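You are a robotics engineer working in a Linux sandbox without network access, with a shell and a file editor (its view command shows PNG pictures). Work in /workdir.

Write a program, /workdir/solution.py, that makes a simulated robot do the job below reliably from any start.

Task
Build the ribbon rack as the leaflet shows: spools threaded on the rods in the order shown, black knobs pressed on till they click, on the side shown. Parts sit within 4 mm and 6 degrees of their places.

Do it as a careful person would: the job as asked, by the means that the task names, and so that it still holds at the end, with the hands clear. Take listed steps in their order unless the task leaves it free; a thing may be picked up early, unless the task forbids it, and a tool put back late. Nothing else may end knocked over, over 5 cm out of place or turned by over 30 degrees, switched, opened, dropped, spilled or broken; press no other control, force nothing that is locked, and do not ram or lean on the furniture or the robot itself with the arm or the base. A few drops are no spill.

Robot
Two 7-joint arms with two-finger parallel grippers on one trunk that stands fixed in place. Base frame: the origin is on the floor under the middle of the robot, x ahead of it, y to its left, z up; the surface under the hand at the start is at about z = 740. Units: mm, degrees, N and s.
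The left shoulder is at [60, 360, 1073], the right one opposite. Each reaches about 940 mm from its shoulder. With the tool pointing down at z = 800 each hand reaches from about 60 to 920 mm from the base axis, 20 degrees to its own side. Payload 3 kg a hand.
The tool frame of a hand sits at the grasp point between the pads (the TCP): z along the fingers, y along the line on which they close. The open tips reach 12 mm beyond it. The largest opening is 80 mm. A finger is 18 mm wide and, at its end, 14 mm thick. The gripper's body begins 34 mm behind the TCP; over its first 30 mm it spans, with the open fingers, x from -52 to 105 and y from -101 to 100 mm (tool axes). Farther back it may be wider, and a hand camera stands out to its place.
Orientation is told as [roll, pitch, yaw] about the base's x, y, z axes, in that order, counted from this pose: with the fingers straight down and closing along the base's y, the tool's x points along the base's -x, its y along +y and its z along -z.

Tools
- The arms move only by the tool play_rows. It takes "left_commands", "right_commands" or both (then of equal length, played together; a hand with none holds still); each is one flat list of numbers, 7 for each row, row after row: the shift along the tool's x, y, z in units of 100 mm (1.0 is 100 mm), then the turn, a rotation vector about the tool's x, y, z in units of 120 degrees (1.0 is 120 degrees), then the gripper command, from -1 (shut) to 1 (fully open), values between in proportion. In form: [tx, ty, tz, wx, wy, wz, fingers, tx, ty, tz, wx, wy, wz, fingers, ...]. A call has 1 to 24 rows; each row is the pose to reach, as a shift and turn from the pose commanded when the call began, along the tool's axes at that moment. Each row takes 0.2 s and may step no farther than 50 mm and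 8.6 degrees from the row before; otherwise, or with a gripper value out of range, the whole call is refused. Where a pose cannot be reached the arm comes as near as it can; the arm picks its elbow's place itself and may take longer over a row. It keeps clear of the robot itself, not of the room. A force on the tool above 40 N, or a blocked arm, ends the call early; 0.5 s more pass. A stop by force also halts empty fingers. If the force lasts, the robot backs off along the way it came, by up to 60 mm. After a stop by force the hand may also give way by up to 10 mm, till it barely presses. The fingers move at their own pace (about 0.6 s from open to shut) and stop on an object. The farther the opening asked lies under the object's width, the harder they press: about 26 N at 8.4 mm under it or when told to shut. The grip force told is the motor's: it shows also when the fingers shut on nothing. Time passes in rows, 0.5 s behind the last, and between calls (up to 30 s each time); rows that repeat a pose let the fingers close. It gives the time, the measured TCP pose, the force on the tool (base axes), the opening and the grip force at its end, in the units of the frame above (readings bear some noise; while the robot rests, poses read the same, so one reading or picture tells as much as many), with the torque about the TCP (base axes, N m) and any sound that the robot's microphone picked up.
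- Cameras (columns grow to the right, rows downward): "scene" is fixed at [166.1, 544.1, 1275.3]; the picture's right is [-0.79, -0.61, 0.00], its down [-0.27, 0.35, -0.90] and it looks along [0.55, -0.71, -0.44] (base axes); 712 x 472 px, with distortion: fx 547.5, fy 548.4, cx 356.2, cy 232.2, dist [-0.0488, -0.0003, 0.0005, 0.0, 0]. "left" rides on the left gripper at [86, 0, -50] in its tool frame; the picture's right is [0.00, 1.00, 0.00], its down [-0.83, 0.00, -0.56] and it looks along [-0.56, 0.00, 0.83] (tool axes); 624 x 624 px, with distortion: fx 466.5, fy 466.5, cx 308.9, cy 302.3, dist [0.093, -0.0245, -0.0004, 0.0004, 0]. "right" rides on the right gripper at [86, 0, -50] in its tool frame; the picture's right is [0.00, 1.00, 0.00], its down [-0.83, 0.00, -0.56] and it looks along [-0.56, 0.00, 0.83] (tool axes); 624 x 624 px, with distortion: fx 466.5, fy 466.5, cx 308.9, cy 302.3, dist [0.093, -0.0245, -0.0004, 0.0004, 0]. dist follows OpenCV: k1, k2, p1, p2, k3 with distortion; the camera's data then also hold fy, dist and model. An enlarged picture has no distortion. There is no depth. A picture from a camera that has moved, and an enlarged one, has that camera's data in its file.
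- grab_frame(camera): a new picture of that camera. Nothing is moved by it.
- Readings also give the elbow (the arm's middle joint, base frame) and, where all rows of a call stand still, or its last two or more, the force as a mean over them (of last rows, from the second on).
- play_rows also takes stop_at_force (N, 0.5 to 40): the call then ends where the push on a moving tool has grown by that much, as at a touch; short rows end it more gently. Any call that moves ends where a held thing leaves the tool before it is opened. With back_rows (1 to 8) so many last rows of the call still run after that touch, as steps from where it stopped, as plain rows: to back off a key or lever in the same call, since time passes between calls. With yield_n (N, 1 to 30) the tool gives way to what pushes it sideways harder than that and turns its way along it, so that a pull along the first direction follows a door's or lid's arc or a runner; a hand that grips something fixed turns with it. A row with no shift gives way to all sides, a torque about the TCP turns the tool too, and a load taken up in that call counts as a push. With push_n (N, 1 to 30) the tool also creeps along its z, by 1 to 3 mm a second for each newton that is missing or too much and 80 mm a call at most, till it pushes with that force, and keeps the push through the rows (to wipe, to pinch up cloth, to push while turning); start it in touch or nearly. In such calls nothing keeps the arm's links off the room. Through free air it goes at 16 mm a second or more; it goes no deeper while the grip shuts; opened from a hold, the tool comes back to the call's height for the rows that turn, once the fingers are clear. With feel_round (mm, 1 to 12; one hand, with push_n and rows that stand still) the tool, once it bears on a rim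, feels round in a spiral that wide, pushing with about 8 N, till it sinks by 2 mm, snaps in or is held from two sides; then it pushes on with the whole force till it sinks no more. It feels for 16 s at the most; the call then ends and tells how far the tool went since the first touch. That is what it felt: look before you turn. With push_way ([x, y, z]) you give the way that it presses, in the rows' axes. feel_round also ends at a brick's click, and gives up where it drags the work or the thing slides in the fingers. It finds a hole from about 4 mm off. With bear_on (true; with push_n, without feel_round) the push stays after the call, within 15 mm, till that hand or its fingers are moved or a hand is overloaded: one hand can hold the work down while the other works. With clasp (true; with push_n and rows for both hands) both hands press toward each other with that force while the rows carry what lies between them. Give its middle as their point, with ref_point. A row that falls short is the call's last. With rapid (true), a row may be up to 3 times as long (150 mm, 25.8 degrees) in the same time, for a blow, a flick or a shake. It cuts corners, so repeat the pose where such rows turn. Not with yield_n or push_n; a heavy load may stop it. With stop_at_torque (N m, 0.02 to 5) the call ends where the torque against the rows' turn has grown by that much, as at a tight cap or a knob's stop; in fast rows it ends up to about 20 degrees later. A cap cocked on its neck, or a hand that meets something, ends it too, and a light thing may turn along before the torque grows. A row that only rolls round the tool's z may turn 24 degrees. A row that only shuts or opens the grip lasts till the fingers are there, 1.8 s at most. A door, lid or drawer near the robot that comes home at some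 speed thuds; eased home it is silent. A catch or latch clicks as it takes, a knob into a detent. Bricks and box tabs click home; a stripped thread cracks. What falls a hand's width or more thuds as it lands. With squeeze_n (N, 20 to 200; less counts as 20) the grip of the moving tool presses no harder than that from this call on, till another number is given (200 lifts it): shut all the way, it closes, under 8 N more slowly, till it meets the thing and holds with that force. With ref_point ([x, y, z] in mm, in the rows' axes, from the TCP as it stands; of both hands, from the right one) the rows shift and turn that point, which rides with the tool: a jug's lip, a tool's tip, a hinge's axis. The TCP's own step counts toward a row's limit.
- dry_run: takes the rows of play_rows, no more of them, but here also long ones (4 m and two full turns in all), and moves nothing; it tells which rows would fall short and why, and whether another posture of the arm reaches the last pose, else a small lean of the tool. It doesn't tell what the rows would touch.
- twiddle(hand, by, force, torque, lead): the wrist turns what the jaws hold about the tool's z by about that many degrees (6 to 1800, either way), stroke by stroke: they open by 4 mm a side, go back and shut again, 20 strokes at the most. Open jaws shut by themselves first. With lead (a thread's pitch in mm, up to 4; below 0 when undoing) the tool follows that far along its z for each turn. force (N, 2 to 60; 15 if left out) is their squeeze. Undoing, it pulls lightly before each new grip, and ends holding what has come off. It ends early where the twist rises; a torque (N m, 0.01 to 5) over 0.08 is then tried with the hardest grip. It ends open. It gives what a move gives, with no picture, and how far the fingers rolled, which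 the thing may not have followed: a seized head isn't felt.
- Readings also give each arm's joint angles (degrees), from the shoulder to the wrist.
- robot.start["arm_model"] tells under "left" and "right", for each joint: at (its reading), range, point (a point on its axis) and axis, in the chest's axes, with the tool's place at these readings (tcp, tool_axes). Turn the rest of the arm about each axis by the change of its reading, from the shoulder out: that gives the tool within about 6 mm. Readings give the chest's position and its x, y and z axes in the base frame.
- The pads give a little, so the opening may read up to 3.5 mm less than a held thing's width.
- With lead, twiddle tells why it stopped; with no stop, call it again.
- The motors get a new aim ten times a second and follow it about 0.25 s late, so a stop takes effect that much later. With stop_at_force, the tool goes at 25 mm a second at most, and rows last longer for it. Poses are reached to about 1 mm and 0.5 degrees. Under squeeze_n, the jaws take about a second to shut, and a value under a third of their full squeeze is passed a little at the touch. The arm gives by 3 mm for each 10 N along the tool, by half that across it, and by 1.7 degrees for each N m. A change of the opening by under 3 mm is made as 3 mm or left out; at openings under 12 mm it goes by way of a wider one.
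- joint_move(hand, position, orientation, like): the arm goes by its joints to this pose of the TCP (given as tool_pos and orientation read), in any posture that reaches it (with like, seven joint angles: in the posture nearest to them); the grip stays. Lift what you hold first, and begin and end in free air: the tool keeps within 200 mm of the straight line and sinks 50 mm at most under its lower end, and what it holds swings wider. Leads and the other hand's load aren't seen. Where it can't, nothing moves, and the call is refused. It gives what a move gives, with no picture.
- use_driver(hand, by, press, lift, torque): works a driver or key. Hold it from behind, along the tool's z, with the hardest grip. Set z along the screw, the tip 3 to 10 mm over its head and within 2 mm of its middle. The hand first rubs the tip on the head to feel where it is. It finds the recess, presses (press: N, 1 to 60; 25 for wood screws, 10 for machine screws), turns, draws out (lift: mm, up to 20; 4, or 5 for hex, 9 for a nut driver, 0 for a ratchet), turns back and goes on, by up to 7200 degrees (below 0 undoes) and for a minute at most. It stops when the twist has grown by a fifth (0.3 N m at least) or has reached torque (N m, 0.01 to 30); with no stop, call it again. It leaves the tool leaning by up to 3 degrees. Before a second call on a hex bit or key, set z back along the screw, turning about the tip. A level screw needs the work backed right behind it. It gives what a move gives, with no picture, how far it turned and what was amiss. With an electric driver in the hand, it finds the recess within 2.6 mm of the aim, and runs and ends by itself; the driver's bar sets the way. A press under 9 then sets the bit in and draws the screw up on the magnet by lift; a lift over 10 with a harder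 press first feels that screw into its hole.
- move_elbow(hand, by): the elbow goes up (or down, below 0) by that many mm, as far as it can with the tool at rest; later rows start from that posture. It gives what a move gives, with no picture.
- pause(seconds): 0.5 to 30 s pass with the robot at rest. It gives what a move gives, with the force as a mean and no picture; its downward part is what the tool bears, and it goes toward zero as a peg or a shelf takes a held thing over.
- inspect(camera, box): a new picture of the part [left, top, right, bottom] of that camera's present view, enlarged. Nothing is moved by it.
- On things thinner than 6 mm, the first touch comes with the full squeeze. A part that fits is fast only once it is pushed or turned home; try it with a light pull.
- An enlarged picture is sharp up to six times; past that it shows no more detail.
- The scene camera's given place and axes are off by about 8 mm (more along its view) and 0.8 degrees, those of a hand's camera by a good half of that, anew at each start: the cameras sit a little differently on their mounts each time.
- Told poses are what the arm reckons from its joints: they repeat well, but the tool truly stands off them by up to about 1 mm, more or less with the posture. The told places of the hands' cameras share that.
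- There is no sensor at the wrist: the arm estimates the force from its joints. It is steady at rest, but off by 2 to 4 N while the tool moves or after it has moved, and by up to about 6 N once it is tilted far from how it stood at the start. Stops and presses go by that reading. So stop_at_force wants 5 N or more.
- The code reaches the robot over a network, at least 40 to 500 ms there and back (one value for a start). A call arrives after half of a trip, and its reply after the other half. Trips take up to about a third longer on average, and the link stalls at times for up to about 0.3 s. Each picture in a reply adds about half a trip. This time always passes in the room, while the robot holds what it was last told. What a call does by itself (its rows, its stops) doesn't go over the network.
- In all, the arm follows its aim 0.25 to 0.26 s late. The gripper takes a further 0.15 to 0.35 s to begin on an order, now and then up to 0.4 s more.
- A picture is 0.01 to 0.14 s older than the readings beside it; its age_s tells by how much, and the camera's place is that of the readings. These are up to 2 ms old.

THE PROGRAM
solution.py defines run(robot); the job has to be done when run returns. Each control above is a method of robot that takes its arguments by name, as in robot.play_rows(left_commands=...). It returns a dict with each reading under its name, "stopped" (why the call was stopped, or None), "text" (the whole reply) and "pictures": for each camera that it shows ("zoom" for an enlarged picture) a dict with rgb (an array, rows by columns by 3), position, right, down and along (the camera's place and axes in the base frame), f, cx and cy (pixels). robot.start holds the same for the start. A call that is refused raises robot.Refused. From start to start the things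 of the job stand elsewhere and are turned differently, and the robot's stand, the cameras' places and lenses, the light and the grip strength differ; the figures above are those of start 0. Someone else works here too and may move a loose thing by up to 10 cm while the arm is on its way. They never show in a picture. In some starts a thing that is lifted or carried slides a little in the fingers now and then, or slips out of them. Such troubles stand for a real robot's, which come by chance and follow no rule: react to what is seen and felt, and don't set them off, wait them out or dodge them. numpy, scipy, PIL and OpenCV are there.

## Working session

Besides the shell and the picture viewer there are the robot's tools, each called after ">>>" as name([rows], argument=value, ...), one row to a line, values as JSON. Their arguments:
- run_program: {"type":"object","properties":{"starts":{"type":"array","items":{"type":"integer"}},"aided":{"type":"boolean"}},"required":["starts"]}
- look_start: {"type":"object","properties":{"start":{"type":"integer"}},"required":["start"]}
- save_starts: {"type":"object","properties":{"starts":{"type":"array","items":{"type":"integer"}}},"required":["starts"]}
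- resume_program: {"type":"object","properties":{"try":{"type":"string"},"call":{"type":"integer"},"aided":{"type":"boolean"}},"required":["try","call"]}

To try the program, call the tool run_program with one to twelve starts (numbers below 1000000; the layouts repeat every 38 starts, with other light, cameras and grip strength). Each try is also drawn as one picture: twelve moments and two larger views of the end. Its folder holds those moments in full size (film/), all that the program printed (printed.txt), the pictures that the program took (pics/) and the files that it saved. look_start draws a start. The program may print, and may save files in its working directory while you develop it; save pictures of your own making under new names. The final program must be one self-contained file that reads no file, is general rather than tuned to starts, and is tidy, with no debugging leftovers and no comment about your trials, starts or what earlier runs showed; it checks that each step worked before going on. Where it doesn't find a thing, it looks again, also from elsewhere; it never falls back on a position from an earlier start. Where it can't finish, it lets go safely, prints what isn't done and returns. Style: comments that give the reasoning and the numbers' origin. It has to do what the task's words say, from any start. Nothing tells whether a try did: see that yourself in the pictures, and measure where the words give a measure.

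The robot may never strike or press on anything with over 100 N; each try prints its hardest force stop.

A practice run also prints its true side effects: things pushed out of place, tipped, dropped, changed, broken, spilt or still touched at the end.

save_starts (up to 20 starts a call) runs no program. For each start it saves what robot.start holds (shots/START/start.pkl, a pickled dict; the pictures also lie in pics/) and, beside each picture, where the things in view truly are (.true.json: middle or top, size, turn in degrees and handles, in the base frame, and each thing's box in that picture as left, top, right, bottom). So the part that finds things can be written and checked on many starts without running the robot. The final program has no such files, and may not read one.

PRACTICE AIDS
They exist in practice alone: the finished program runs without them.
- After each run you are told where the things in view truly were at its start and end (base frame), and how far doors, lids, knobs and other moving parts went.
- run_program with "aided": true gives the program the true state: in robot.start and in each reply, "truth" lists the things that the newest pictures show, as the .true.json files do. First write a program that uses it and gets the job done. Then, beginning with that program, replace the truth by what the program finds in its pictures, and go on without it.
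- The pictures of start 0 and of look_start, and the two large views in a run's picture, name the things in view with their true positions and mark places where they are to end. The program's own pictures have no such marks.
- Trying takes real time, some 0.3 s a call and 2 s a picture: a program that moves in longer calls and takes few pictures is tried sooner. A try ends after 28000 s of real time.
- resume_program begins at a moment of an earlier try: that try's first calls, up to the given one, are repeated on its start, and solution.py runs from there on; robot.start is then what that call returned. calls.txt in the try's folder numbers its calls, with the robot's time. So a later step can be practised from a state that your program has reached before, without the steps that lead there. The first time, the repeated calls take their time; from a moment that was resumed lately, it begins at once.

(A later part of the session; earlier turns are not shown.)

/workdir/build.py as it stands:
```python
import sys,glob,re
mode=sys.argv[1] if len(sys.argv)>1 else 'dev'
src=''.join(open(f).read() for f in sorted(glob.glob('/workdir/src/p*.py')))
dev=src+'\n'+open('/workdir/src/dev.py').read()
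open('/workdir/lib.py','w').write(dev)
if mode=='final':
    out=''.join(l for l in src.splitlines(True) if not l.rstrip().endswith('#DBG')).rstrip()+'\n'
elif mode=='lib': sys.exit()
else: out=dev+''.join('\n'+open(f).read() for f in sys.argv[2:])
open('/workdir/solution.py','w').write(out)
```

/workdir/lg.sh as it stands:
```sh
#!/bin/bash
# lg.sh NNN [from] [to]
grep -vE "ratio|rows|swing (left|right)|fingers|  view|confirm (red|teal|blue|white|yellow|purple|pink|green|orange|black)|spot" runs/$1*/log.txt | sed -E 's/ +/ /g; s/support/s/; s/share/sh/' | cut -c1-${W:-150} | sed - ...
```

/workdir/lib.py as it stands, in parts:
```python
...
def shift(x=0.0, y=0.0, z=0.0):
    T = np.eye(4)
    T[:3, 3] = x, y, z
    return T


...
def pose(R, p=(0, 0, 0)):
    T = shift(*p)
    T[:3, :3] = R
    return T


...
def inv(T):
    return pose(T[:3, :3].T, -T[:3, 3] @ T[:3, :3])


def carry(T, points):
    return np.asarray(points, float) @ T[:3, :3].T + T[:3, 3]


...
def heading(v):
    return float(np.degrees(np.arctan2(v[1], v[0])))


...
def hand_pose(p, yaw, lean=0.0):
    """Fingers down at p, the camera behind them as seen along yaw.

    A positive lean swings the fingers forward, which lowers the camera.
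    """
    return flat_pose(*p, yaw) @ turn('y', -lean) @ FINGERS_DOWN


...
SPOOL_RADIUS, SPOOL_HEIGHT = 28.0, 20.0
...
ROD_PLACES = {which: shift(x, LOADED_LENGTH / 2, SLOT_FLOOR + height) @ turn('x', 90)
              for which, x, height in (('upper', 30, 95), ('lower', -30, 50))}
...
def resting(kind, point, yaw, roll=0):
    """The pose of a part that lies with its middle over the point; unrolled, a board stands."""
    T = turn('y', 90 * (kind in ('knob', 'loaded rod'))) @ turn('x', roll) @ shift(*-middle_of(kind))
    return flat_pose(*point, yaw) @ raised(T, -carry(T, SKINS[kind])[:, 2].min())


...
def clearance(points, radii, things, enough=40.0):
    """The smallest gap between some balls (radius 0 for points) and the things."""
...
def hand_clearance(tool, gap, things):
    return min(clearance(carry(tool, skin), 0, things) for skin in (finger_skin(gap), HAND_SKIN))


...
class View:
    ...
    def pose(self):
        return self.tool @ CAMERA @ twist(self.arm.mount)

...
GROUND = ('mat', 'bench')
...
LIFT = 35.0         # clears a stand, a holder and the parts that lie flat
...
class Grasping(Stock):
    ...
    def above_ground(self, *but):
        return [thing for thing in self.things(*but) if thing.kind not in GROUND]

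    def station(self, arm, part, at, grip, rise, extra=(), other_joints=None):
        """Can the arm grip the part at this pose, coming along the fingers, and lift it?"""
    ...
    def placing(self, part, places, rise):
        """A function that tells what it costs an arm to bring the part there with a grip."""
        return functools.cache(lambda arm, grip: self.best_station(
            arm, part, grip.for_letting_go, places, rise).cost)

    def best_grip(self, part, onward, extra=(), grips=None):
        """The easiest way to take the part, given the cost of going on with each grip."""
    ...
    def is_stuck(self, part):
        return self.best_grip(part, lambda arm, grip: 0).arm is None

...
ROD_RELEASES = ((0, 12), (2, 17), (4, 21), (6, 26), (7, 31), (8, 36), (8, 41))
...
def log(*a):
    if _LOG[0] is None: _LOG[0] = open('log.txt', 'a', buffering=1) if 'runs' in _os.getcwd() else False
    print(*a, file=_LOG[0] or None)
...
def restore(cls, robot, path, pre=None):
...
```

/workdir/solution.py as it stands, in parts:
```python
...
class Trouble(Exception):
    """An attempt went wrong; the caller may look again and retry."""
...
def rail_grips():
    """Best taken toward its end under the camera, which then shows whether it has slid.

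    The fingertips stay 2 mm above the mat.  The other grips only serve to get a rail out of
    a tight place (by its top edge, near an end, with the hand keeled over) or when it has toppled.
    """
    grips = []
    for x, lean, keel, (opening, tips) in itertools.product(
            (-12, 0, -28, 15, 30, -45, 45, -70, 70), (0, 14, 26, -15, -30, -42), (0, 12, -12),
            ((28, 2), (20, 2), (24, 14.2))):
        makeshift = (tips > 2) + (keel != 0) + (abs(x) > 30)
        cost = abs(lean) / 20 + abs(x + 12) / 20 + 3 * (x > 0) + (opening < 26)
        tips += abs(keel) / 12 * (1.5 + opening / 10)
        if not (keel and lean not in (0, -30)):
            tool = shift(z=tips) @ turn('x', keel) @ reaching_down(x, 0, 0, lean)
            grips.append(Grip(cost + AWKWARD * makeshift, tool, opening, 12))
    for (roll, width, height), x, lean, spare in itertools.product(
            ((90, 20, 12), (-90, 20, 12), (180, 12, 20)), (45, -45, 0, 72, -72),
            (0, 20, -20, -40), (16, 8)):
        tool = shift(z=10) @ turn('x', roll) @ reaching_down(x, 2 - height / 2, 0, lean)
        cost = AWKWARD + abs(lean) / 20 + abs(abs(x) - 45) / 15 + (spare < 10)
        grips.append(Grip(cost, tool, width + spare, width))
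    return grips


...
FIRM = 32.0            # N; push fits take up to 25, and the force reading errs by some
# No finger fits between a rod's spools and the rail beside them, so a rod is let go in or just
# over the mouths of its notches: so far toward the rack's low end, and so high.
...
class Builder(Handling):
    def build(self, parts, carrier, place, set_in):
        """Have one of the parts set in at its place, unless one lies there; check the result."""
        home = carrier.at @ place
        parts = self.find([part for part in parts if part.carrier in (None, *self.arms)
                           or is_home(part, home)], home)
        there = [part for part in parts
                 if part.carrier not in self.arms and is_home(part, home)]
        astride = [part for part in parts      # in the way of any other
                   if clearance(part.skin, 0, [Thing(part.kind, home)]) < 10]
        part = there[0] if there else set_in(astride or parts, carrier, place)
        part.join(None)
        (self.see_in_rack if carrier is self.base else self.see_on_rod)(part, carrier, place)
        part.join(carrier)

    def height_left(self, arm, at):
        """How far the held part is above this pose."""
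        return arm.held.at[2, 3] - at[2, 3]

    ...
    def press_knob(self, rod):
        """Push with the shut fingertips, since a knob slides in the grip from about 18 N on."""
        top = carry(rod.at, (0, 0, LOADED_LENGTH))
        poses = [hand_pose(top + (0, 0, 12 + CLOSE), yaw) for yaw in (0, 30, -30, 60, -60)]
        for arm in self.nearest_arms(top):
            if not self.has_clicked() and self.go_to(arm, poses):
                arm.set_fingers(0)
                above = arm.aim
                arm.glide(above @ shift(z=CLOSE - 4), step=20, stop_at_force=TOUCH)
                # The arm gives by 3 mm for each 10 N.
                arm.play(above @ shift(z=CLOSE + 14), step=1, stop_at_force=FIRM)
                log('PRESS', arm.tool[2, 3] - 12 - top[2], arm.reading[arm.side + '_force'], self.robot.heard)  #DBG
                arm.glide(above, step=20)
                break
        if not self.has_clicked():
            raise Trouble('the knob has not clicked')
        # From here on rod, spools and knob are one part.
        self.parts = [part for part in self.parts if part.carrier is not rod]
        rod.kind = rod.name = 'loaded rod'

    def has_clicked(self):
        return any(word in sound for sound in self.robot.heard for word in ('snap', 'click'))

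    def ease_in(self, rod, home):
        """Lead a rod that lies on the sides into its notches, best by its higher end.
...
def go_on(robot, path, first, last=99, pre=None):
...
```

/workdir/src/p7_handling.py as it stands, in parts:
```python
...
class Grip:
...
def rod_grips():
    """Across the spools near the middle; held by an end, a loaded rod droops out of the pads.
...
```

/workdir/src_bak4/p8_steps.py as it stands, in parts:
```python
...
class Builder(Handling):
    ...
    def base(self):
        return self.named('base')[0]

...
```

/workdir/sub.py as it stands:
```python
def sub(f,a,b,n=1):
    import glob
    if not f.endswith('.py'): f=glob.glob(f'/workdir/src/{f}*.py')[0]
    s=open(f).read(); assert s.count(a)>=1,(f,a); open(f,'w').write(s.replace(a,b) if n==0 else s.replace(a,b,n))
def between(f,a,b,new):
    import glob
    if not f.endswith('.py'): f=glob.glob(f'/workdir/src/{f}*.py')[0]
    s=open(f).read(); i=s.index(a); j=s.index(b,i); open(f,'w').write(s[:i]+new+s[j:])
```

```bash
cd /workdir && cat > t5.py <<'E'
import sys, time; from lib import *
import lib
lib.log = lambda *a: None
run, st, kind, n = sys.argv[1], sys.argv[2], sys.argv[3], int(sys.argv[4])
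w = restore(Builder, None, f'runs/{run}/state_{st}.pkl')
part = [p for p in w.parts if p.kind == kind and not p.carrier][0]
rng = np.random.default_rng(0); res = []; t0 = time.time()
while len(res) < n:
    x, y = rng.uniform(-232, -60), rng.uniform(-240, 240)
    part.at = resting(kind, carry(w.mat.at, (x, y, 0)), rng.uniform(0, 360))
    if clearance(part.skin, 0, w.above_ground(part)) < 0.3: continue
    res.append((x, y, w.is_stuck(part)))
res = np.array(res)
print(kind, 'stuck', res[:, 2].mean().round(3), 'time', round(time.time() - t0)); print(res[res[:, 2] > 0][:, :2].round().astype(int).tolist())
E
(timeout 550 python t5.py 051_start37 19 knob 150 > v/k.txt 2>&1 &) ; timeout 550 python t5.py 051_start37 18 spool 120; sleep 5; cat v/k.txt
```

```text
spool stuck 0.008 time 98
[[-128, -148]]
```

```bash
cd /workdir && sleep 45; cat v/k.txt
```

```text
(no output)
```

```bash
cd /workdir && cp -r src src_bak9 && cat v/k.txt; cat x10.py | head -20; python - <<'E'
from sub import *
between('p7', 'def rod_grips():', 'def rod_end_grips', '''def rod_grips():
    """Across a spool near the middle; held by an end, a loaded rod droops out of the pads.

    The pads just fit on one spool.  Were they on two, one that slid would wrench the knob off.
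    """
    return [Grip(cost + abs(abs(lean) - 90) / 10 + (lean > 0) + depth / 4 + (opening < 70),
                 hand_pose((0, 0, z), 90, lean) @ shift(z=-depth), opening, 2 * SPOOL_RADIUS)
            for cost, z in ((0, 82), (3, 102), (3, 62))
            for lean in (-90, -75, -60, -105, 90, 75, 105) for depth in (1, 5)
            for opening in (72, 65)]


''')
E
sed -n '/^def rod_grips/,/^def base_grips/p' src/p7_handling.py
```

```text
def tr(word):
    return [np.array(t['centre']) for t in _TRUTH[0] or [] if word in t['name']]
def run(robot):
    w = restore(Builder, robot, '/workdir/runs/051_start13/state_13.pkl', 275)
    rod = w.rods[0]
    base, place = w.base, ROD_PLACES['upper']
    places = [((up - 12) / 8, base.at @ shift(-forward, 0, up) @ place) for forward, up in ROD_RELEASES]
    choice = w.best_grip(rod, w.placing(rod, places, 75))
    arm = choice.arm
    w.take(choice)
    G = arm.aim
    way = w.way_out(arm, choice.station.lift)
    arm.held = None
    rng = np.random.default_rng(1)
    home = np.array([575., 120, 822])
    for n in range(45):
        d = shift(*rng.normal(0, 0.7, 3)) if n else shift()
        if n:
            arm.rows([d @ G]); arm.set_fingers(0)
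        g0 = arm.gap
def rod_grips():
    """Across a spool near the middle; held by an end, a loaded rod droops out of the pads.

    The pads just fit on one spool.  Were they on two, one that slid would wrench the knob off.
    """
    return [Grip(cost + abs(abs(lean) - 90) / 10 + (lean > 0) + depth / 4 + (opening < 70),
                 hand_pose((0, 0, z), 90, lean) @ shift(z=-depth), opening, 2 * SPOOL_RADIUS)
            for cost, z in ((0, 82), (3, 102), (3, 62))
            for lean in (-90, -75, -60, -105, 90, 75, 105) for depth in (1, 5)
            for opening in (72, 65)]


def rod_end_grips(z):
    """Half the pads on the head or knob at this end, clear of the side; enough to lead it."""
    return [Grip(abs(abs(lean) - 90) / 30 + depth / 4 + (opening < 35),
                 hand_pose((0, 0, z), 90, lean) @ shift(z=-depth), opening, 24)
            for lean in (-90, 90, -70, 70, -110, 110, -50, 50, -130, 130) for depth in (1, 5)
            for opening in (38, 31)]


def base_grips():
```

```bash
cd /workdir && cat v/k.txt; python build.py lib && cat > t6.py <<'E'
import sys, glob, time, os; from lib import *
import lib
lib.log = lambda *a: None
old = sorted([Grip(cost + abs(abs(lean) - 90) / 20 + (lean > 0) + depth / 4 + (opening < 70), hand_pose((0, 0, z), 90, lean) @ shift(z=-depth), opening, 56)
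            for cost, z in ((0, 92), (0.3, 72), (2.5, 112), (2.5, 52)) for lean in (-90, -75, -60, -105, 90, 75, 105) for depth in (1, 5) for opening in (72, 65)], key=lambda g: g.cost)
for d in sorted(glob.glob('runs/05[01]_start*')):
    out = d[5:]
    for st, k, which in ((13, 0, 'upper'), (21, 1, 'lower')):
        f = f'{d}/state_{st}.pkl'
        if not os.path.exists(f): continue
        w = restore(Builder, None, f); rod = w.rods[k]
        if rod.kind != 'loaded rod': continue
        places = [((up - 12) / 8, w.base.at @ shift(-forward, 0, up) @ ROD_PLACES[which]) for forward, up in ROD_RELEASES]
        pl = w.placing(rod, places, 75)
        c = w.best_grip(rod, pl)
        out += f' | {which} {c.cost:.1f} ' + (f'{c.arm.side} {c.grip.tool[:3,3].round()} {c.grip.tool[2,2]:.2f} o{c.grip.opening}' if c.arm else '')
    olds = [l.split()[5] for l in open(d + '/log.txt') if l.startswith('pick loaded')]
    print(out, 'old', olds, flush=True)
E
timeout 570 python t6.py; cat v/k.txt
```

```text
050_start13 old []
050_start16 | upper 4.4 right [ 0.  1. 82.] -0.00 o72 | lower 7.6 left [ 0.  1. 82.] -0.00 o72 old ['4.2', '7.6']
050_start19 | upper 4.3 left [ 0.  1. 82.] -0.00 o72 | lower 7.7 right [ 0.  1. 82.] -0.00 o72 old ['4.2', '7.6']
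050_start20 | upper 4.7 left [ 0.  1. 82.] -0.00 o72 | lower 7.9 left [ 0.  1. 82.] -0.00 o72 old ['4.3', '7.8']
050_start22 | upper 4.2 right [ 0.  1. 82.] -0.00 o72 | lower 7.8 right [ 0.  1. 82.] -0.00 o72 old ['4.2', '7.7']
050_start23 | upper 4.2 left [ 0.  1. 82.] -0.00 o72 | lower 7.7 left [ 0.  1. 82.] -0.00 o72 old ['4.2', '7.7']
050_start24 | upper 4.5 right [ 0.  1. 82.] -0.00 o72 | lower 7.9 left [ 0.  1. 82.] -0.00 o72 old ['4.3', '7.8']
050_start25 | upper 4.5 left [ 0.  1. 82.] -0.00 o72 old ['4.1']
050_start26 | upper 4.0 left [ 0.  1. 82.] -0.00 o72 | lower 7.3 left [ 0.  1. 82.] -0.00 o72 old ['3.9', '7.3']
050_start27 | upper 4.2 right [ 0.  1. 82.] -0.00 o72 | lower 7.9 right [ 0.  1. 82.] -0.00 o72 old ['4.1', '7.7']
050_start30 | upper 4.2 left [ 0.  1. 82.] -0.00 o72 | lower 7.8 left [ 0.  1. 82.] -0.00 o72 old ['4.2', '3.0', '7.8']
050_start35 | upper 4.4 left [ 0.  1. 82.] -0.00 o72 | lower 7.8 left [ 0.  1. 82.] -0.00 o72 old ['4.2', '7.7']
051_start0 | upper 4.2 left [ 0.  1. 82.] -0.00 o72 | lower 7.7 left [ 0.  1. 82.] -0.00 o72 old ['4.1', '7.7']
051_start13 | upper 4.2 left [ 0.  1. 82.] -0.00 o72 old ['4.2']
051_start21 | upper 4.0 left [ 0.  1. 82.] -0.00 o72 | lower 7.4 left [ 0.  1. 82.] -0.00 o72 old ['3.8', '7.4']
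051_start28 | upper 4.3 left [ 0.  1. 82.] -0.00 o72 | lower 7.7 left [ 0.  1. 82.] -0.00 o72 old ['4.1', '7.7']
051_start29 | upper 4.4 left [ 0.  1. 82.] -0.00 o72 | lower 7.7 left [ 0.  1. 82.] -0.00 o72 old ['4.2', '7.7']
051_start31 | upper 4.2 left [ 0.  1. 82.] -0.00 o72 | lower 7.7 left [ 0.  1. 82.] -0.00 o72 old ['4.0', '7.7']
051_start32 | upper 4.0 left [ 0.  1. 82.] -0.00 o72 | lower 7.5 left [ 0.  1. 82.] -0.00 o72 old ['3.9', '7.5']
knob stuck 0.087 time 444
[[-122, -111], [-162, -145], [-135, -116], [-120, -109], [-170, -40], [-141, -131], [-170, 37], [-120, -121], [-206, -144], [-168, -13], [-178, -59], [-166, -157], [-124, -119]]
```

```bash
cd /workdir; ps aux | grep "python" | grep -v grep | head; diff -r src src_bak9 | head -40; cat v/k.txt
```

```text
diff -r src/p7_handling.py src_bak9/p7_handling.py
101c101
<     """Across a spool near the middle; held by an end, a loaded rod droops out of the pads.
---
>     """Across the spools near the middle; held by an end, a loaded rod droops out of the pads.
103c103
<     The pads just fit on one spool.  Were they on two, one that slid would wrench the knob off.
---
>     Best with a pad on two spools, which keeps the rod from tilting in their holes.
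105c105
<     return [Grip(cost + abs(abs(lean) - 90) / 10 + (lean > 0) + depth / 4 + (opening < 70),
---
>     return [Grip(cost + abs(abs(lean) - 90) / 20 + (lean > 0) + depth / 4 + (opening < 70),
107c107
<             for cost, z in ((0, 82), (3, 102), (3, 62))
---
>             for cost, z in ((0, 92), (0.3, 72), (2.5, 112), (2.5, 52))
knob stuck 0.087 time 444
[[-122, -111], [-162, -145], [-135, -116], [-120, -109], [-170, -40], [-141, -131], [-170, 37], [-120, -121], [-206, -144], [-168, -13], [-178, -59], [-166, -157], [-124, -119]]
```

```bash
cd /workdir && cat > t7.py <<'E'
import sys, time, pickle; from lib import *
import lib
lib.log = lambda *a: None
w = restore(Builder, None, 'runs/051_start37/state_19.pkl')
kind = 'knob'
part = [p for p in w.parts if p.kind == kind and not p.carrier][0]
rng = np.random.default_rng(0); poses = []; n = 0
stuck = [[-122, -111], [-162, -145], [-135, -116], [-120, -109], [-170, -40], [-141, -131], [-170, 37], [-120, -121], [-206, -144], [-168, -13], [-178, -59], [-166, -157], [-124, -119]]
while n < 150:
    x, y = rng.uniform(-232, -60), rng.uniform(-240, 240)
    part.at = resting(kind, carry(w.mat.at, (x, y, 0)), rng.uniform(0, 360))
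    if clearance(part.skin, 0, w.above_ground(part)) < 0.3: continue
    n += 1
    if [round(x), round(y)] in stuck: poses.append(part.at)
poses.append(resting(kind, np.array([565.8, -206.2, 749]), -86))
pickle.dump(poses, open('v/stuck.pkl', 'wb'))
around = w.above_ground(part); ground = [t for t in w.furniture if t.kind in GROUND]
for at in poses:
    part.at = at; ok = []; t0 = time.time()
    axis = at[:3, 2]; yaw0 = heading(axis)
    for i in range(2500):
        yaw, lean, keel = rng.uniform(0, 360), rng.uniform(-80, 50), rng.uniform(-25, 25)
        zc = rng.choice([7.5, 16, 22, 29])
        R = hand_pose((0, 0, 0), yaw, lean); R = pose(Rotation.from_rotvec(np.radians(keel) * hand_pose((0,0,0), yaw, 0)[:3, 0]).as_matrix(), np.zeros(3)) @ R
        dx, dz = rng.uniform(-6, 6), rng.uniform(0, 9)
        tool = shift(*carry(at, (0, 0, zc))) @ R @ shift(-dx, 0, -dz)
        loc = carry(inv(tool), part.skin); loc = loc[(np.abs(loc[:, 0]) < 11) & (loc[:, 2] < 14)]
        tool = tool @ shift(y=(loc[:, 1].max() + loc[:, 1].min()) / 2); op = np.ptp(loc[:, 1]) + 5
        if hand_clearance(tool, op, ground) < 1.2 or hand_clearance(tool, op, around) < 2: continue
        g = Grip(0, inv(at) @ tool, op, op - 5)
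        if any(w.station(a, part, at, g, LIFT) for a in w.arms): ok.append([zc, (yaw - yaw0 + 180) % 360 - 180, lean, keel, dx, dz, op])
    print((inv(w.mat.at) @ np.r_[part.middle, 1])[:2].round(), 'axis', round(yaw0), 'found', len(ok), round(time.time() - t0), flush=True)
    for o in ok[:4]: print('     ', np.round(o).astype(int).tolist())
E
timeout 570 python t7.py; sed -n '/^def hand_pose/,/^$/p' src/p1_geometry.py src/p3_arm.py
```

```text
[-122. -111.] axis 15 found 0 2
[-162. -145.] axis 33 found 0 2
[-135. -116.] axis 87 found 0 2
[-120. -109.] axis -107 found 0 2
[-170.  -40.] axis -165 found 0 2
[-141. -131.] axis -80 found 0 2
[-170.   37.] axis -170 found 20 2
      [22, 168, 13, -5, 5, 5, 32]
      [22, -16, 8, 2, 4, 9, 33]
      [29, -2, -13, -5, 5, 7, 27]
      [16, -8, -36, -4, -1, 8, 30]
[-120. -121.] axis -24 found 0 2
[-206. -144.] axis 156 found 0 2
[-168.  -13.] axis 78 found 0 2
[-178.  -59.] axis 178 found 0 2
[-166. -157.] axis -86 found 1 2
      [29, -178, 31, 0, -1, 9, 27]
[-124. -119.] axis 76 found 0 2
[-180.  -68.] axis -86 found 0 2
def hand_pose(p, yaw, lean=0.0):
    """Fingers down at p, the camera behind them as seen along yaw.
```

```bash
cd /workdir && grep -n -i "force\|hardest" runs/051_start63/printed.txt | head; grep -n "'stopped'" runs/051_start63/log.txt | grep -v "stop_at_force" | cut -c1-330; awk '{ if (match($0, /F \[[^]]*\]/)) { s=substr($0,RSTART+3,RLENGTH-4); n=split(s,a," "); f=sqrt(a[1]^2+a[2]^2+a[3]^2); if (f>22) print NR": "substr($0,1,230) } }' runs/051_start63/log.txt; grep -B12 -A3 "squarely" runs/051_start33/log.txt | grep -v "ratio\|swing\|view v\|spot" | cut -c1-190 | head -40
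```

```text
730:  fingers left 0 -> 53.8 grip 43.6 F [-0.7 -0.6  0.8] {'stopped': 'stopped in row 1 (left hand): the force on the tool passed its limit at 46 N (the readings are from after the ', 'stops so far': '1, the hardest at 46 N'}
782:   rows left [617.9  69.6 927.9] err [ -2.2  -1.3 -14.4   0.3  -0.5   0.1] F [-0.3 -1.1 24.6] gap 0.0 [ 30  23  -3 109   2  47  26] {'stop_at_force': 32.0} {'heard': 'snap', 'stops so far': '1, the hardest at 46 N'}
   along 0.89 0.89 [0. 0. 0. 0. 0. 0.]
   confirm rail support 0.89 share 1.0 True moved [ 3.9  0.5 -0.2 -0.   0.   0.2] at [ 714.  -259.8  759. ]
  rows right [ 701.6 -270.2  817.6] err [ 0.3  0.2  0.4 -0.1 -0.3 -0.2] F [-1.5 -2.6  1.1] gap 24.0 [-11  39  18 106   1  36   3] {'stop_at_force': 10.0} 
   along 0.88 0.88 [0. 0. 0. 0. 0. 0.]
   confirm rail support 0.88 share 1.0 True moved [-0.2  0.  -0.  -0.  -0.  -0. ] at [ 713.8 -259.8  759. ]
  rows right [ 701.6 -262.9  779. ] err [ 0.2 -0.7 -0.3 -0.1 -0.2 -0.2] F [ 0.5 -1.1  0.5] gap 24.0 [-10  44  17 104   0  33   3] {'stop_at_force': 10.0} 
  fingers right 0 -> 0.0 grip 33.0 F [-0.7 -1.8  4.5] 
  fingers right 24 -> 24.0 grip 0.0 F [ 1.1 -0.9 -0.1] 
  rows right [ 701.4 -278.2  851.9] err [ 0.3 -0.6  0.2 -0.1 -0.2 -0.2] F [-0.2 -1.4 -0.4] gap 24.0 [-12  35  19 106   2  40   2]  
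TROUBLE the fingers did not shut squarely on the rail
costs [17.33]
aside rail 10 22.37
pick rail right cost 22.4 [-12.   2.  30.   0. 179. -19.] 24 tool z [ 0.    0.21 -0.98] t 333.2
--
   along 0.87 0.87 [0. 0. 0. 0. 0. 0.]
   confirm rail support 0.87 share 1.0 True moved [-0.3 -1.2  0.  -0.   0.   0.2] at [ 714.1 -258.6  759. ]
   confirm yellow support 0.99 share 0.87 True moved [ 1.5  0.6  0.   0.   0.  -0. ] at [ 578.6 -265.2  759. ]
  rows right [ 725.4 -269.4  818.1] err [-0.6 -0.  -0.1 -0.1  0.   0.3] F [-1.3 -1.8  1.3] gap 24.0 [ -18   44   26   99  -10   40 -171] {'stop_at_force': 10.0} 
   along 0.94 0.94 [0. 0. 0. 0. 0. 0.]
   confirm rail support 0.94 share 1.0 True moved [-0.2 -0.2 -0.   0.   0.1  0. ] at [ 714.2 -258.4  759. ]
  rows right [ 725.7 -260.6  778.9] err [-0.5 -0.3  0.  -0.  -0.   0.3] F [-1.2 -0.3  0.2] gap 24.0 [ -16   49   25   98  -11   37 -170] {'stop_at_force': 10.0} 
  fingers right 0 -> 0.0 grip 33.1 F [-1.2 -1.7  6.2] 
  fingers right 24 -> 24.0 grip 0.1 F [-0.3 -1.4  0.1] 
  rows right [ 726.4 -276.6  852.5] err [ 0.3  0.1 -0.3 -0.  -0.1 -0. ] F [-0.4 -1.  -1. ] gap 24.0 [ -20   41   28  100   -9   43 -171]  
TROUBLE the fingers did not shut squarely on the rail
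costs [19.35]
aside rail 10 24.41
pick rail right cost 24.4 [ -28.   -3.   33.    4. -149.  -16.] 24 tool z [-0.5   0.18 -0.85] t 372.0
```

```bash
cd /workdir && sed -n 718,740p runs/051_start63/log.txt | grep -v "ratio" | cut -c1-250; echo; W=150 ./lg.sh 051_start33 1 400 | grep -n "pick\|TROUBLE\|aside\|CHECK\|found\|costs" | sed -n 12,60p
```

```text
  swing right [ 449.4 -459.2 1029.9] err [0.6 0.  0.1 0.1 0.  0. ] gap 62.9 [-14 -22   0 149   0  54 -14] dq 0.5 t 559.9 
  swing left [696.7 302.3 958.9] err [ 0.6  1.1 -0.4 -0.2  0.  -0.1] gap 62.9 [  1  22   4 105  -2  52  -8] dq 1.4 t 563.4 
  swing left [816.7 301.2 838.4] err [ 0.3  0.1  0.1  0.1 -0.2  0. ] gap 62.9 [ 2 55  4 69 -3 56 -9] dq 1.2 t 565.4 
  fingers left 74 -> 73.8 grip 0.0 F [-0.6 -0.1  0.1] 
  view v068 call 261 seen-aim [-0.36  0.31 -0.02] [-0.06 -0.22  0.05]
   confirm black support 0.95 share 1.0 True moved [ 1.  -1.5  0.   0.  -0.  -0. ] at [815.3 300.5 759. ]
  rows left [814.8 300.8 803.2] err [ 0.5  0.2  0.3  0.  -0.2 -0. ] F [-0.8  0.   0.6] gap 73.8 [ 2 58  3 69 -4 53 -9] {'stop_at_force': 10.0} 
  view v069 call 263 seen-aim [-0.36  0.71 -0.35] [-0.02 -0.21  0.07]
   confirm black support 0.94 share 1.0 True moved [-0.1 -0.   0.   0.   0.   0. ] at [815.3 300.6 759.1]
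  rows left [815.  301.1 763.6] err [ 0.4  0.4 -0.   0.  -0.2 -0. ] F [ 0.  -0.4 -0.1] gap 73.8 [ 2 62  3 67 -4 51 -9] {'stop_at_force': 10.0} 
  fingers left 0 -> 53.8 grip 43.6 F [-0.7 -0.6  0.8] {'stopped': 'stopped in row 1 (left hand): the force on the tool passed its limit at 46 N (the readings are from after the ', 'stops so far': '1, the hardest at 46 N'}
  rows left [815.3 300.  798.4] err [-0.7 -0.8  0.4 -0.  -0.  -0.1] F [ 0.2 -0.5 -0.9] gap 53.8 [ 2 58  3 69 -3 53 -9]  {'stops so far': '1, the hardest at 46 N'}
  view v070 call 267 seen-aim [ 0.51 -0.61 -0.6 ] [ 0.08 -0.03  0.13]
   hold black support 0.96 moved [ 0.57 -0.66 -0.34 -0.26 -0.49  0.  ]
  swing left [737.3 161.7 886. ] err [ 0.2 -0.7  0.1 -0.2 -0.1 -0. ] gap 53.8 [16 39  0 89 -1 52 24] dq 0.5 t 579.4 {'stops so far': '1, the hardest at 46 N'}
  swing left [614.9  70.  954.3] err [ 0.  -0.7  0.1  0.1  0.  -0.2] gap 53.8 [ 28  20  -1 109   1  50  57] dq 0.8 t 581.2 {'stops so far': '1, the hardest at 46 N'}
  view v071 call 270 seen-aim [ 0.4  -0.47  0.29] [-0.07 -0.05  0.21]
   hold black support 0.97 moved [ 0.11 -0.07 -0.06 -0.09  0.09 -0.  ]
   confirm rod support 0.88 share 0.28 True moved [ 1.  -0.1  0.  -0.   0.1 -0. ] at [616.3  69.9 822.1]
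  rows left [615.9  70.9 914.2] err [-0.2  0.2  0.2  0.1  0.  -0.2] F [ 0.1 -0.4 -1.6] gap 53.8 [ 28  24  -1 110   1  46  57]  {'stops so far': '1, the hardest at 46 N'}
  rows left [616.2  70.8 876.3] err [-0.4 -0.1  0.1  0.1  0.  -0.2] F [-0.3 -0.7 -0.4] gap 53.8 [ 28  28   0 110   1  41  57] {'stop_at_force': 7} {'stops so far': '1, the hardest at 46 N'}

31: found purple [-128.6 -338.5 10. ] x [ 1. -0. -0.] z [ 0. -0. 1.]
34: found rail [ 21.9 -173.2 10. ] x [ 1. -0. -0.] z [0. 0. 1.]
35: found knob [-188.1 -247.9 12. ] x [-0. -0. -1.] z [-0.62 0.79 0. ]
47:CHECKPOINT 0 call 28 t 37.8 clock 151
52:aside knob 10 7.56
53:pick knob left cost 7.6 [ -0. -6. 11. -91. 91. 52.] 32 tool z [ 0.38 0.33 -0.87] t 23.9
61:CHECKPOINT 1 call 49 t 99.6 clock 385
62:costs [0.0]
63:pick side right cost 0.0 [ 13. 0. 93. 0. 180. 0.] 34 tool z [ 0. 0. -1.] t 70.1
80:CHECKPOINT 2 call 76 t 142.7 clock 463
81:costs [0.0]
82:pick side left cost 0.0 [ 13. 0. 93. 0. 180. 0.] 34 tool z [ 0. 0. -1.] t 108.1
103:CHECKPOINT 3 call 113 t 198.2 clock 561
109:CHECKPOINT 4 call 113 t 198.2 clock 585
110:costs [4.39, 11.7]
111:pick rail left cost 4.4 [-28. 0. 16. 0. 166. 0.] 28 tool z [ 0.19 0.15 -0.97] t 198.2
124:CHECKPOINT 5 call 140 t 251.7 clock 654
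125:costs [17.23]
126:aside rail 10 16.17
127:pick rail right cost 16.2 [-28. 0. 28. 0. 166. 0.] 24 tool z [ 0.24 -0. -0.97] t 195.9
132:TROUBLE the rail does not lie as it seemed to
133:costs [16.84]
134:aside rail 10 22.15
135:pick rail right cost 22.1 [-12. -2. 30. 0. 179. 19.] 24 tool z [ 0. 0.21 -0.98] t 295.5
140:costs [17.33]
141:aside rail 10 22.37
142:pick rail right cost 22.4 [-12. 2. 30. 0. 179. -19.] 24 tool z [ 0. 0.21 -0.98] t 333.2
147:costs [19.35]
148:aside rail 10 24.41
149:pick rail right cost 24.4 [ -28. -3. 33. 4. -149. -16.] 24 tool z [-0.5 0.18 -0.85] t 372.0
158:costs [1.26]
159:pick rail right cost 1.3 [-12. 0. 14. 0. 180. 0.] 28 tool z [ 0. 0. -1.] t 418.8
164:TROUBLE the rail has slipped out of the right hand
168: found rail [ -62.8 -313.9 10. ] x [ 0.87 -0.5 -0. ] z [ 0. -0. 1.]
175:costs [1.39]
176:pick rail right cost 1.4 [-12. 0. 14. 0. 180. 0.] 28 tool z [-0. -0. -1.] t 447.3
190:CHECKPOINT 6 call 227 t 484.8 clock 1086
191:costs [0.98]
192:pick blue right cost 1.0 [ 0. 0. 4. 127. -127. -0.] 74 tool z [ 0. -0. -1.] t 484.8
197:CHECKPOINT 7 call 244 t 513.7 clock 1126
198:costs [1.06]
199:pick purple right cost 1.1 [ 0. 0. 4. 127. -127. -0.] 74 tool z [-0. -0. -1.] t 513.7
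205:CHECKPOINT 8 call 263 t 550.1 clock 1180
206:costs [1.09]
207:pick pink left cost 1.1 [ 0. 0. 4. 127. -127. -0.] 74 tool z [-0. 0. -1.] t 433.2
212:CHECKPOINT 9 call 283 t 585.2 clock 1220
213:costs [5.61]
214:pick white right cost 5.6 [ 0. -5. 7. -115. 115. 22.] 74 tool z [ 0.37 0. -0.93] t 558.0
224:CHECKPOINT 10 call 314 t 636.0 clock 1303
```

```bash
cd /workdir && python - <<'E'
from sub import *
sub('p7', "        tips += abs(keel) / 12 * (1.5 + opening / 10)\n", "        tips += (tips == 2) * abs(keel) / 12 * (1.5 + opening / 10)      # the lower finger's dip\n")
sub('p8', """        part = there[0] if there else set_in(astride or parts, carrier, place)
""", """        part = there[0] if there else set_in(astride or parts, carrier, place)
        if self.has_heard('pop'):
            raise Trouble('a knob has come off its rod')
""")
sub('p8', """    def has_clicked(self):
        return any(word in sound for sound in self.robot.heard for word in ('snap', 'click'))

""", "")
sub('p8', """    def height_left(self, arm, at):""", """    def has_heard(self, *words):
        \"\"\"Was there such a sound since the last knob was set on?\"\"\"
        return any(word in sound for sound in self.robot.heard for word in words)

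    def height_left(self, arm, at):""")
sub('p8', "if not self.has_clicked() and self.go_to", "if not self.has_heard(*CLICK) and self.go_to")
sub('p8', "        if not self.has_clicked():\n", "        if not self.has_heard(*CLICK):\n")
sub('p8', "# No finger fits between a rod's spools", "CLICK = ('snap', 'click')      # how the microphone tells that a knob is home\n# No finger fits between a rod's spools")
E
cat > x11.py <<'E'
def run(robot):
    w = go_on(robot, '/workdir/runs/051_start13/state_13.pkl', 13, 14, 275)
E
python build.py dev x11.py && python -c "import ast;ast.parse(open('solution.py').read())"; cat build.py
```

```text
import sys,glob,re
mode=sys.argv[1] if len(sys.argv)>1 else 'dev'
src=''.join(open(f).read() for f in sorted(glob.glob('/workdir/src/p*.py')))
dev=src+'\n'+open('/workdir/src/dev.py').read()
open('/workdir/lib.py','w').write(dev)
if mode=='final':
    out=''.join(l for l in src.splitlines(True) if not l.rstrip().endswith('#DBG')).rstrip()+'\n'
elif mode=='lib': sys.exit()
else: out=dev+''.join('\n'+open(f).read() for f in sys.argv[2:])
open('/workdir/solution.py','w').write(out)
```

>>> resume_program(try="051_start13", call=275, aided=true)

```text
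start 13: the program ran to its end; ended at 562 s after 24 calls; force stops 0; side effects: none; picture: runs/054_start13/film.png
truly, at the start (base frame, mm): ribbon rack base middle [779.0, 27.0, 758.0], turned -94.0 degrees; notched rack side middle [756.0, 145.0, 811.0], turned -91.0 degrees; cross rail middle [762.0, 197.0, 759.0], turned -3.0 degrees; ribbon rod middle [575.0, 120.0, 822.0], turned -91.0 degrees; small red ribbon spool middle [715.0, -251.0, 759.0], turned -91.0 degrees; small orange ribbon spool middle [725.0, 265.0, 759.0], turned -91.0 degrees; small yellow ribbon spool middle [618.0, -236.0, 759.0], turned -91.0 degrees; small green ribbon spool middle [516.0, 199.0, 758.0], turned 131.0 degrees; small teal ribbon spool middle [787.0, -263.0, 759.0], turned -91.0 degrees; notched rack side middle [750.0, -131.0, 811.0], turned -91.0 degrees; cross rail middle [720.0, -176.0, 759.0], turned -173.0 degrees; ribbon rod middle [571.0, -100.0, 822.0], turned -91.0 degrees; small blue ribbon spool middle [819.0, 263.0, 759.0], turned -91.0 degrees; small purple ribbon spool middle [622.0, -333.0, 759.0], turned -29.0 degrees; small pink ribbon spool middle [692.0, 356.0, 759.0], turned 180.0 degrees; small white ribbon spool middle [792.0, -335.0, 759.0], turned -7.0 degrees
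truly, at the end (base frame, mm): ribbon rack base middle [705.0, 10.0, 758.0], turned -91.0 degrees; notched rack side middle [706.0, 73.0, 815.0], turned -91.0 degrees; cross rail middle [782.0, 9.0, 874.0], turned -91.0 degrees; ribbon rod middle [736.0, 19.0, 848.0], turned -1.0 degrees; small red ribbon spool middle [715.0, -251.0, 759.0], turned -91.0 degrees; small orange ribbon spool middle [725.0, 265.0, 759.0], turned -91.0 degrees; small yellow ribbon spool middle [618.0, -236.0, 759.0], turned -91.0 degrees; small green ribbon spool middle [516.0, 199.0, 758.0], turned 131.0 degrees; small teal ribbon spool middle [786.0, -263.0, 759.0], turned -91.0 degrees; notched rack side middle [705.0, -52.0, 815.0], turned -91.0 degrees; cross rail middle [629.0, 12.0, 794.0], turned -91.0 degrees; ribbon rod middle [571.0, -100.0, 822.0], turned -91.0 degrees; small blue ribbon spool middle [737.0, 51.0, 846.0], turned -1.0 degrees; small purple ribbon spool middle [736.0, 31.0, 846.0], turned 0.0 degrees; small pink ribbon spool middle [736.0, 9.0, 846.0], turned 178.0 degrees; small white ribbon spool middle [735.0, -12.0, 846.0], turned -1.0 degrees
```

```bash
cd /workdir && grep -v "ratio\|swing" runs/054_start13/log.txt | cut -c1-200; ls runs/054_start13/*.pkl
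```

```text
costs [4.21]
pick loaded rod left cost 4.2 [  0.   1.  82.  69. -69.  69.] 72 tool z [-0.26 -0.97  0.01] t 516.0
  fingers left 72 -> 72.0 grip 0.1 F [-0.9  2.3 -1.8] 
  view v001 call 279 seen-aim [ 0.46  0.82 -0.18] [-0.05  0.17  0.11]
   confirm loaded rod support 0.7 share 0.86 True moved [ 3.3  1.2 -0.   0.2 -0.2  0. ] at [576.7 120.7 832.5]
   confirm yellow support 0.68 share 0.97 True moved [-2.1 -3.2 -0.  -0.   0.  -0. ] at [ 617.2 -239.7  759. ]
  rows left [586.7 160.6 831.2] err [ 0.3  0.7 -0.2 -0.  -0.1 -0.1] F [-0.5  2.2 -2.7] gap 72.0 [-10  50  11 104  70  91  28] {'stop_at_force': 10.0} 
  view v002 call 281 seen-aim [-0.16  0.78 -0.08] [0.15 0.09 0.09]
   confirm loaded rod support 0.69 share 0.93 True moved [ 0.4  1.5 -0.1 -0.1 -0.1 -0. ] at [577.3 122.2 832.3]
   confirm red support 0.89 share 0.87 True moved [ 0.7 -5.5  0.  -0.   0.  -0. ] at [ 715.6 -257.4  759. ]
   confirm yellow support 0.7 share 0.87 True moved [ 0.3 -0.5 -0.  -0.  -0.   0. ] at [ 617.5 -240.2  759. ]
  rows left [577.5 123.2 830.8] err [-0.   0.1 -0.   0.1 -0.2 -0.2] F [-0.3  3.6 -1.9] gap 72.0 [ -8  50  13 106  72  88  27] {'stop_at_force': 10.0} 
  fingers left 0 -> 53.5 grip 42.1 F [-0.2  3.6 -1.9] 
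TIP 7 y 1.0
  rows left [578.2 123.8 893.9] err [-0.6 -0.5 -0.5 -0.1 -0.2  0. ] F [-0.3  2.  -3.5] gap 53.5 [ 11  20   6 121  50  50  54]  
  view v003 call 285 seen-aim [0.78 0.66 0.36] [ 0.13 -0.04 -0.  ]
   hold loaded rod support 0.57 moved [-1.08 -0.05  0.61 -0.01 -1.31  0.41]
  view v004 call 289 seen-aim [-0.6  -0.18  0.22] [0.32 0.04 0.04]
   hold loaded rod support 0.58 moved [-0.19 -0.07 -0.14  0.    0.8  -0.23]
   confirm base support 0.67 share 0.04 True moved [-0.1  0.6  0.3 -0.1  0.  -0.2] at [704.8  11.  758.3]
  rows left [728.1   7.1 920.6] err [ 0.1  0.   0.3  0.  -0.1 -0.3] F [-1.2  0.3 -1.7] gap 53.5 [ 80  61 -60  96  62  26  87] {'stop_at_force': 7} 
  view v005 call 291 seen-aim [-0.02 -0.3  -0.3 ] [-0.06  0.05  0.27]
   hold loaded rod support 0.66 moved [-0.39  1.43  3.55 -0.02  0.18 -0.09]
   confirm base support 0.69 share 0.05 True moved [ 0.   0.2 -0.2 -0.   0.  -0. ] at [704.8  11.1 757.8]
  rows left [727.3   7.2 901.1] err [-0.3  0.1  0.3 -0.1  0.1 -0.4] F [-0.5  0.8 -1. ] gap 53.5 [ 79  62 -58  96  64  24  86] {'stop_at_force': 7} 
  view v006 call 293 seen-aim [-0.06 -0.02 -0.25] [-0.33  0.07  0.28]
   hold loaded rod support 0.66 moved [-0.04  0.36  0.33 -0.02  0.37 -0.33]
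   confirm base support 0.75 share 0.07 True moved [ 0.5 -0.1 -0.1 -0.  -0.  -0.1] at [705.3  11.  757.9]
  rows left [727.9   6.9 879.1] err [-0.2  0.   0.2 -0.   0.1 -0. ] F [-0.3  0.3 -1.6] gap 53.5 [ 77  64 -56  94  64  22  86] {'stop_at_force': 7} 
ROD left 0 -0.4 [ 24.   83.5 125. ] [-0.  0. 76.]
  fingers left 63.0 -> 63.5 grip 0.1 F [-0.2  0.3 -0.5] 
  rows left [685.1   8.  940.7] err [-0.1 -0.3  0.2 -0.   0.2  0.1] F [ 0.5 -0.1 -1.1] gap 63.5 [ 88  56 -63 105  62  25  86]  
  view v007 call 299 seen-aim [-0.26  0.3   0.33] [ 0.12 -0.05 -0.25]
   confirm base support 0.78 share 0.1 True moved [-0.8 -0.5 -0.1 -0.2  0.1 -0. ] at [704.5  10.6 757.9]
FIT loaded rod 1 support 0.76 [ 1.1 -0.6  2.8 -0.1 -0.6 -0. ] True [('ibbon rod', [736.0, 19.0, 848.0], -1.0, 90), ('ibbon rod', [571.0, -100.0, 822.0], -91.0, 0)]
CHECKPOINT 14 call 299 t 562.1 clock 141
runs/054_start13/state_14.pkl
runs/054_start13/v001.pkl
runs/054_start13/v002.pkl
runs/054_start13/v003.pkl
runs/054_start13/v004.pkl
runs/054_start13/v005.pkl
runs/054_start13/v006.pkl
runs/054_start13/v007.pkl
```

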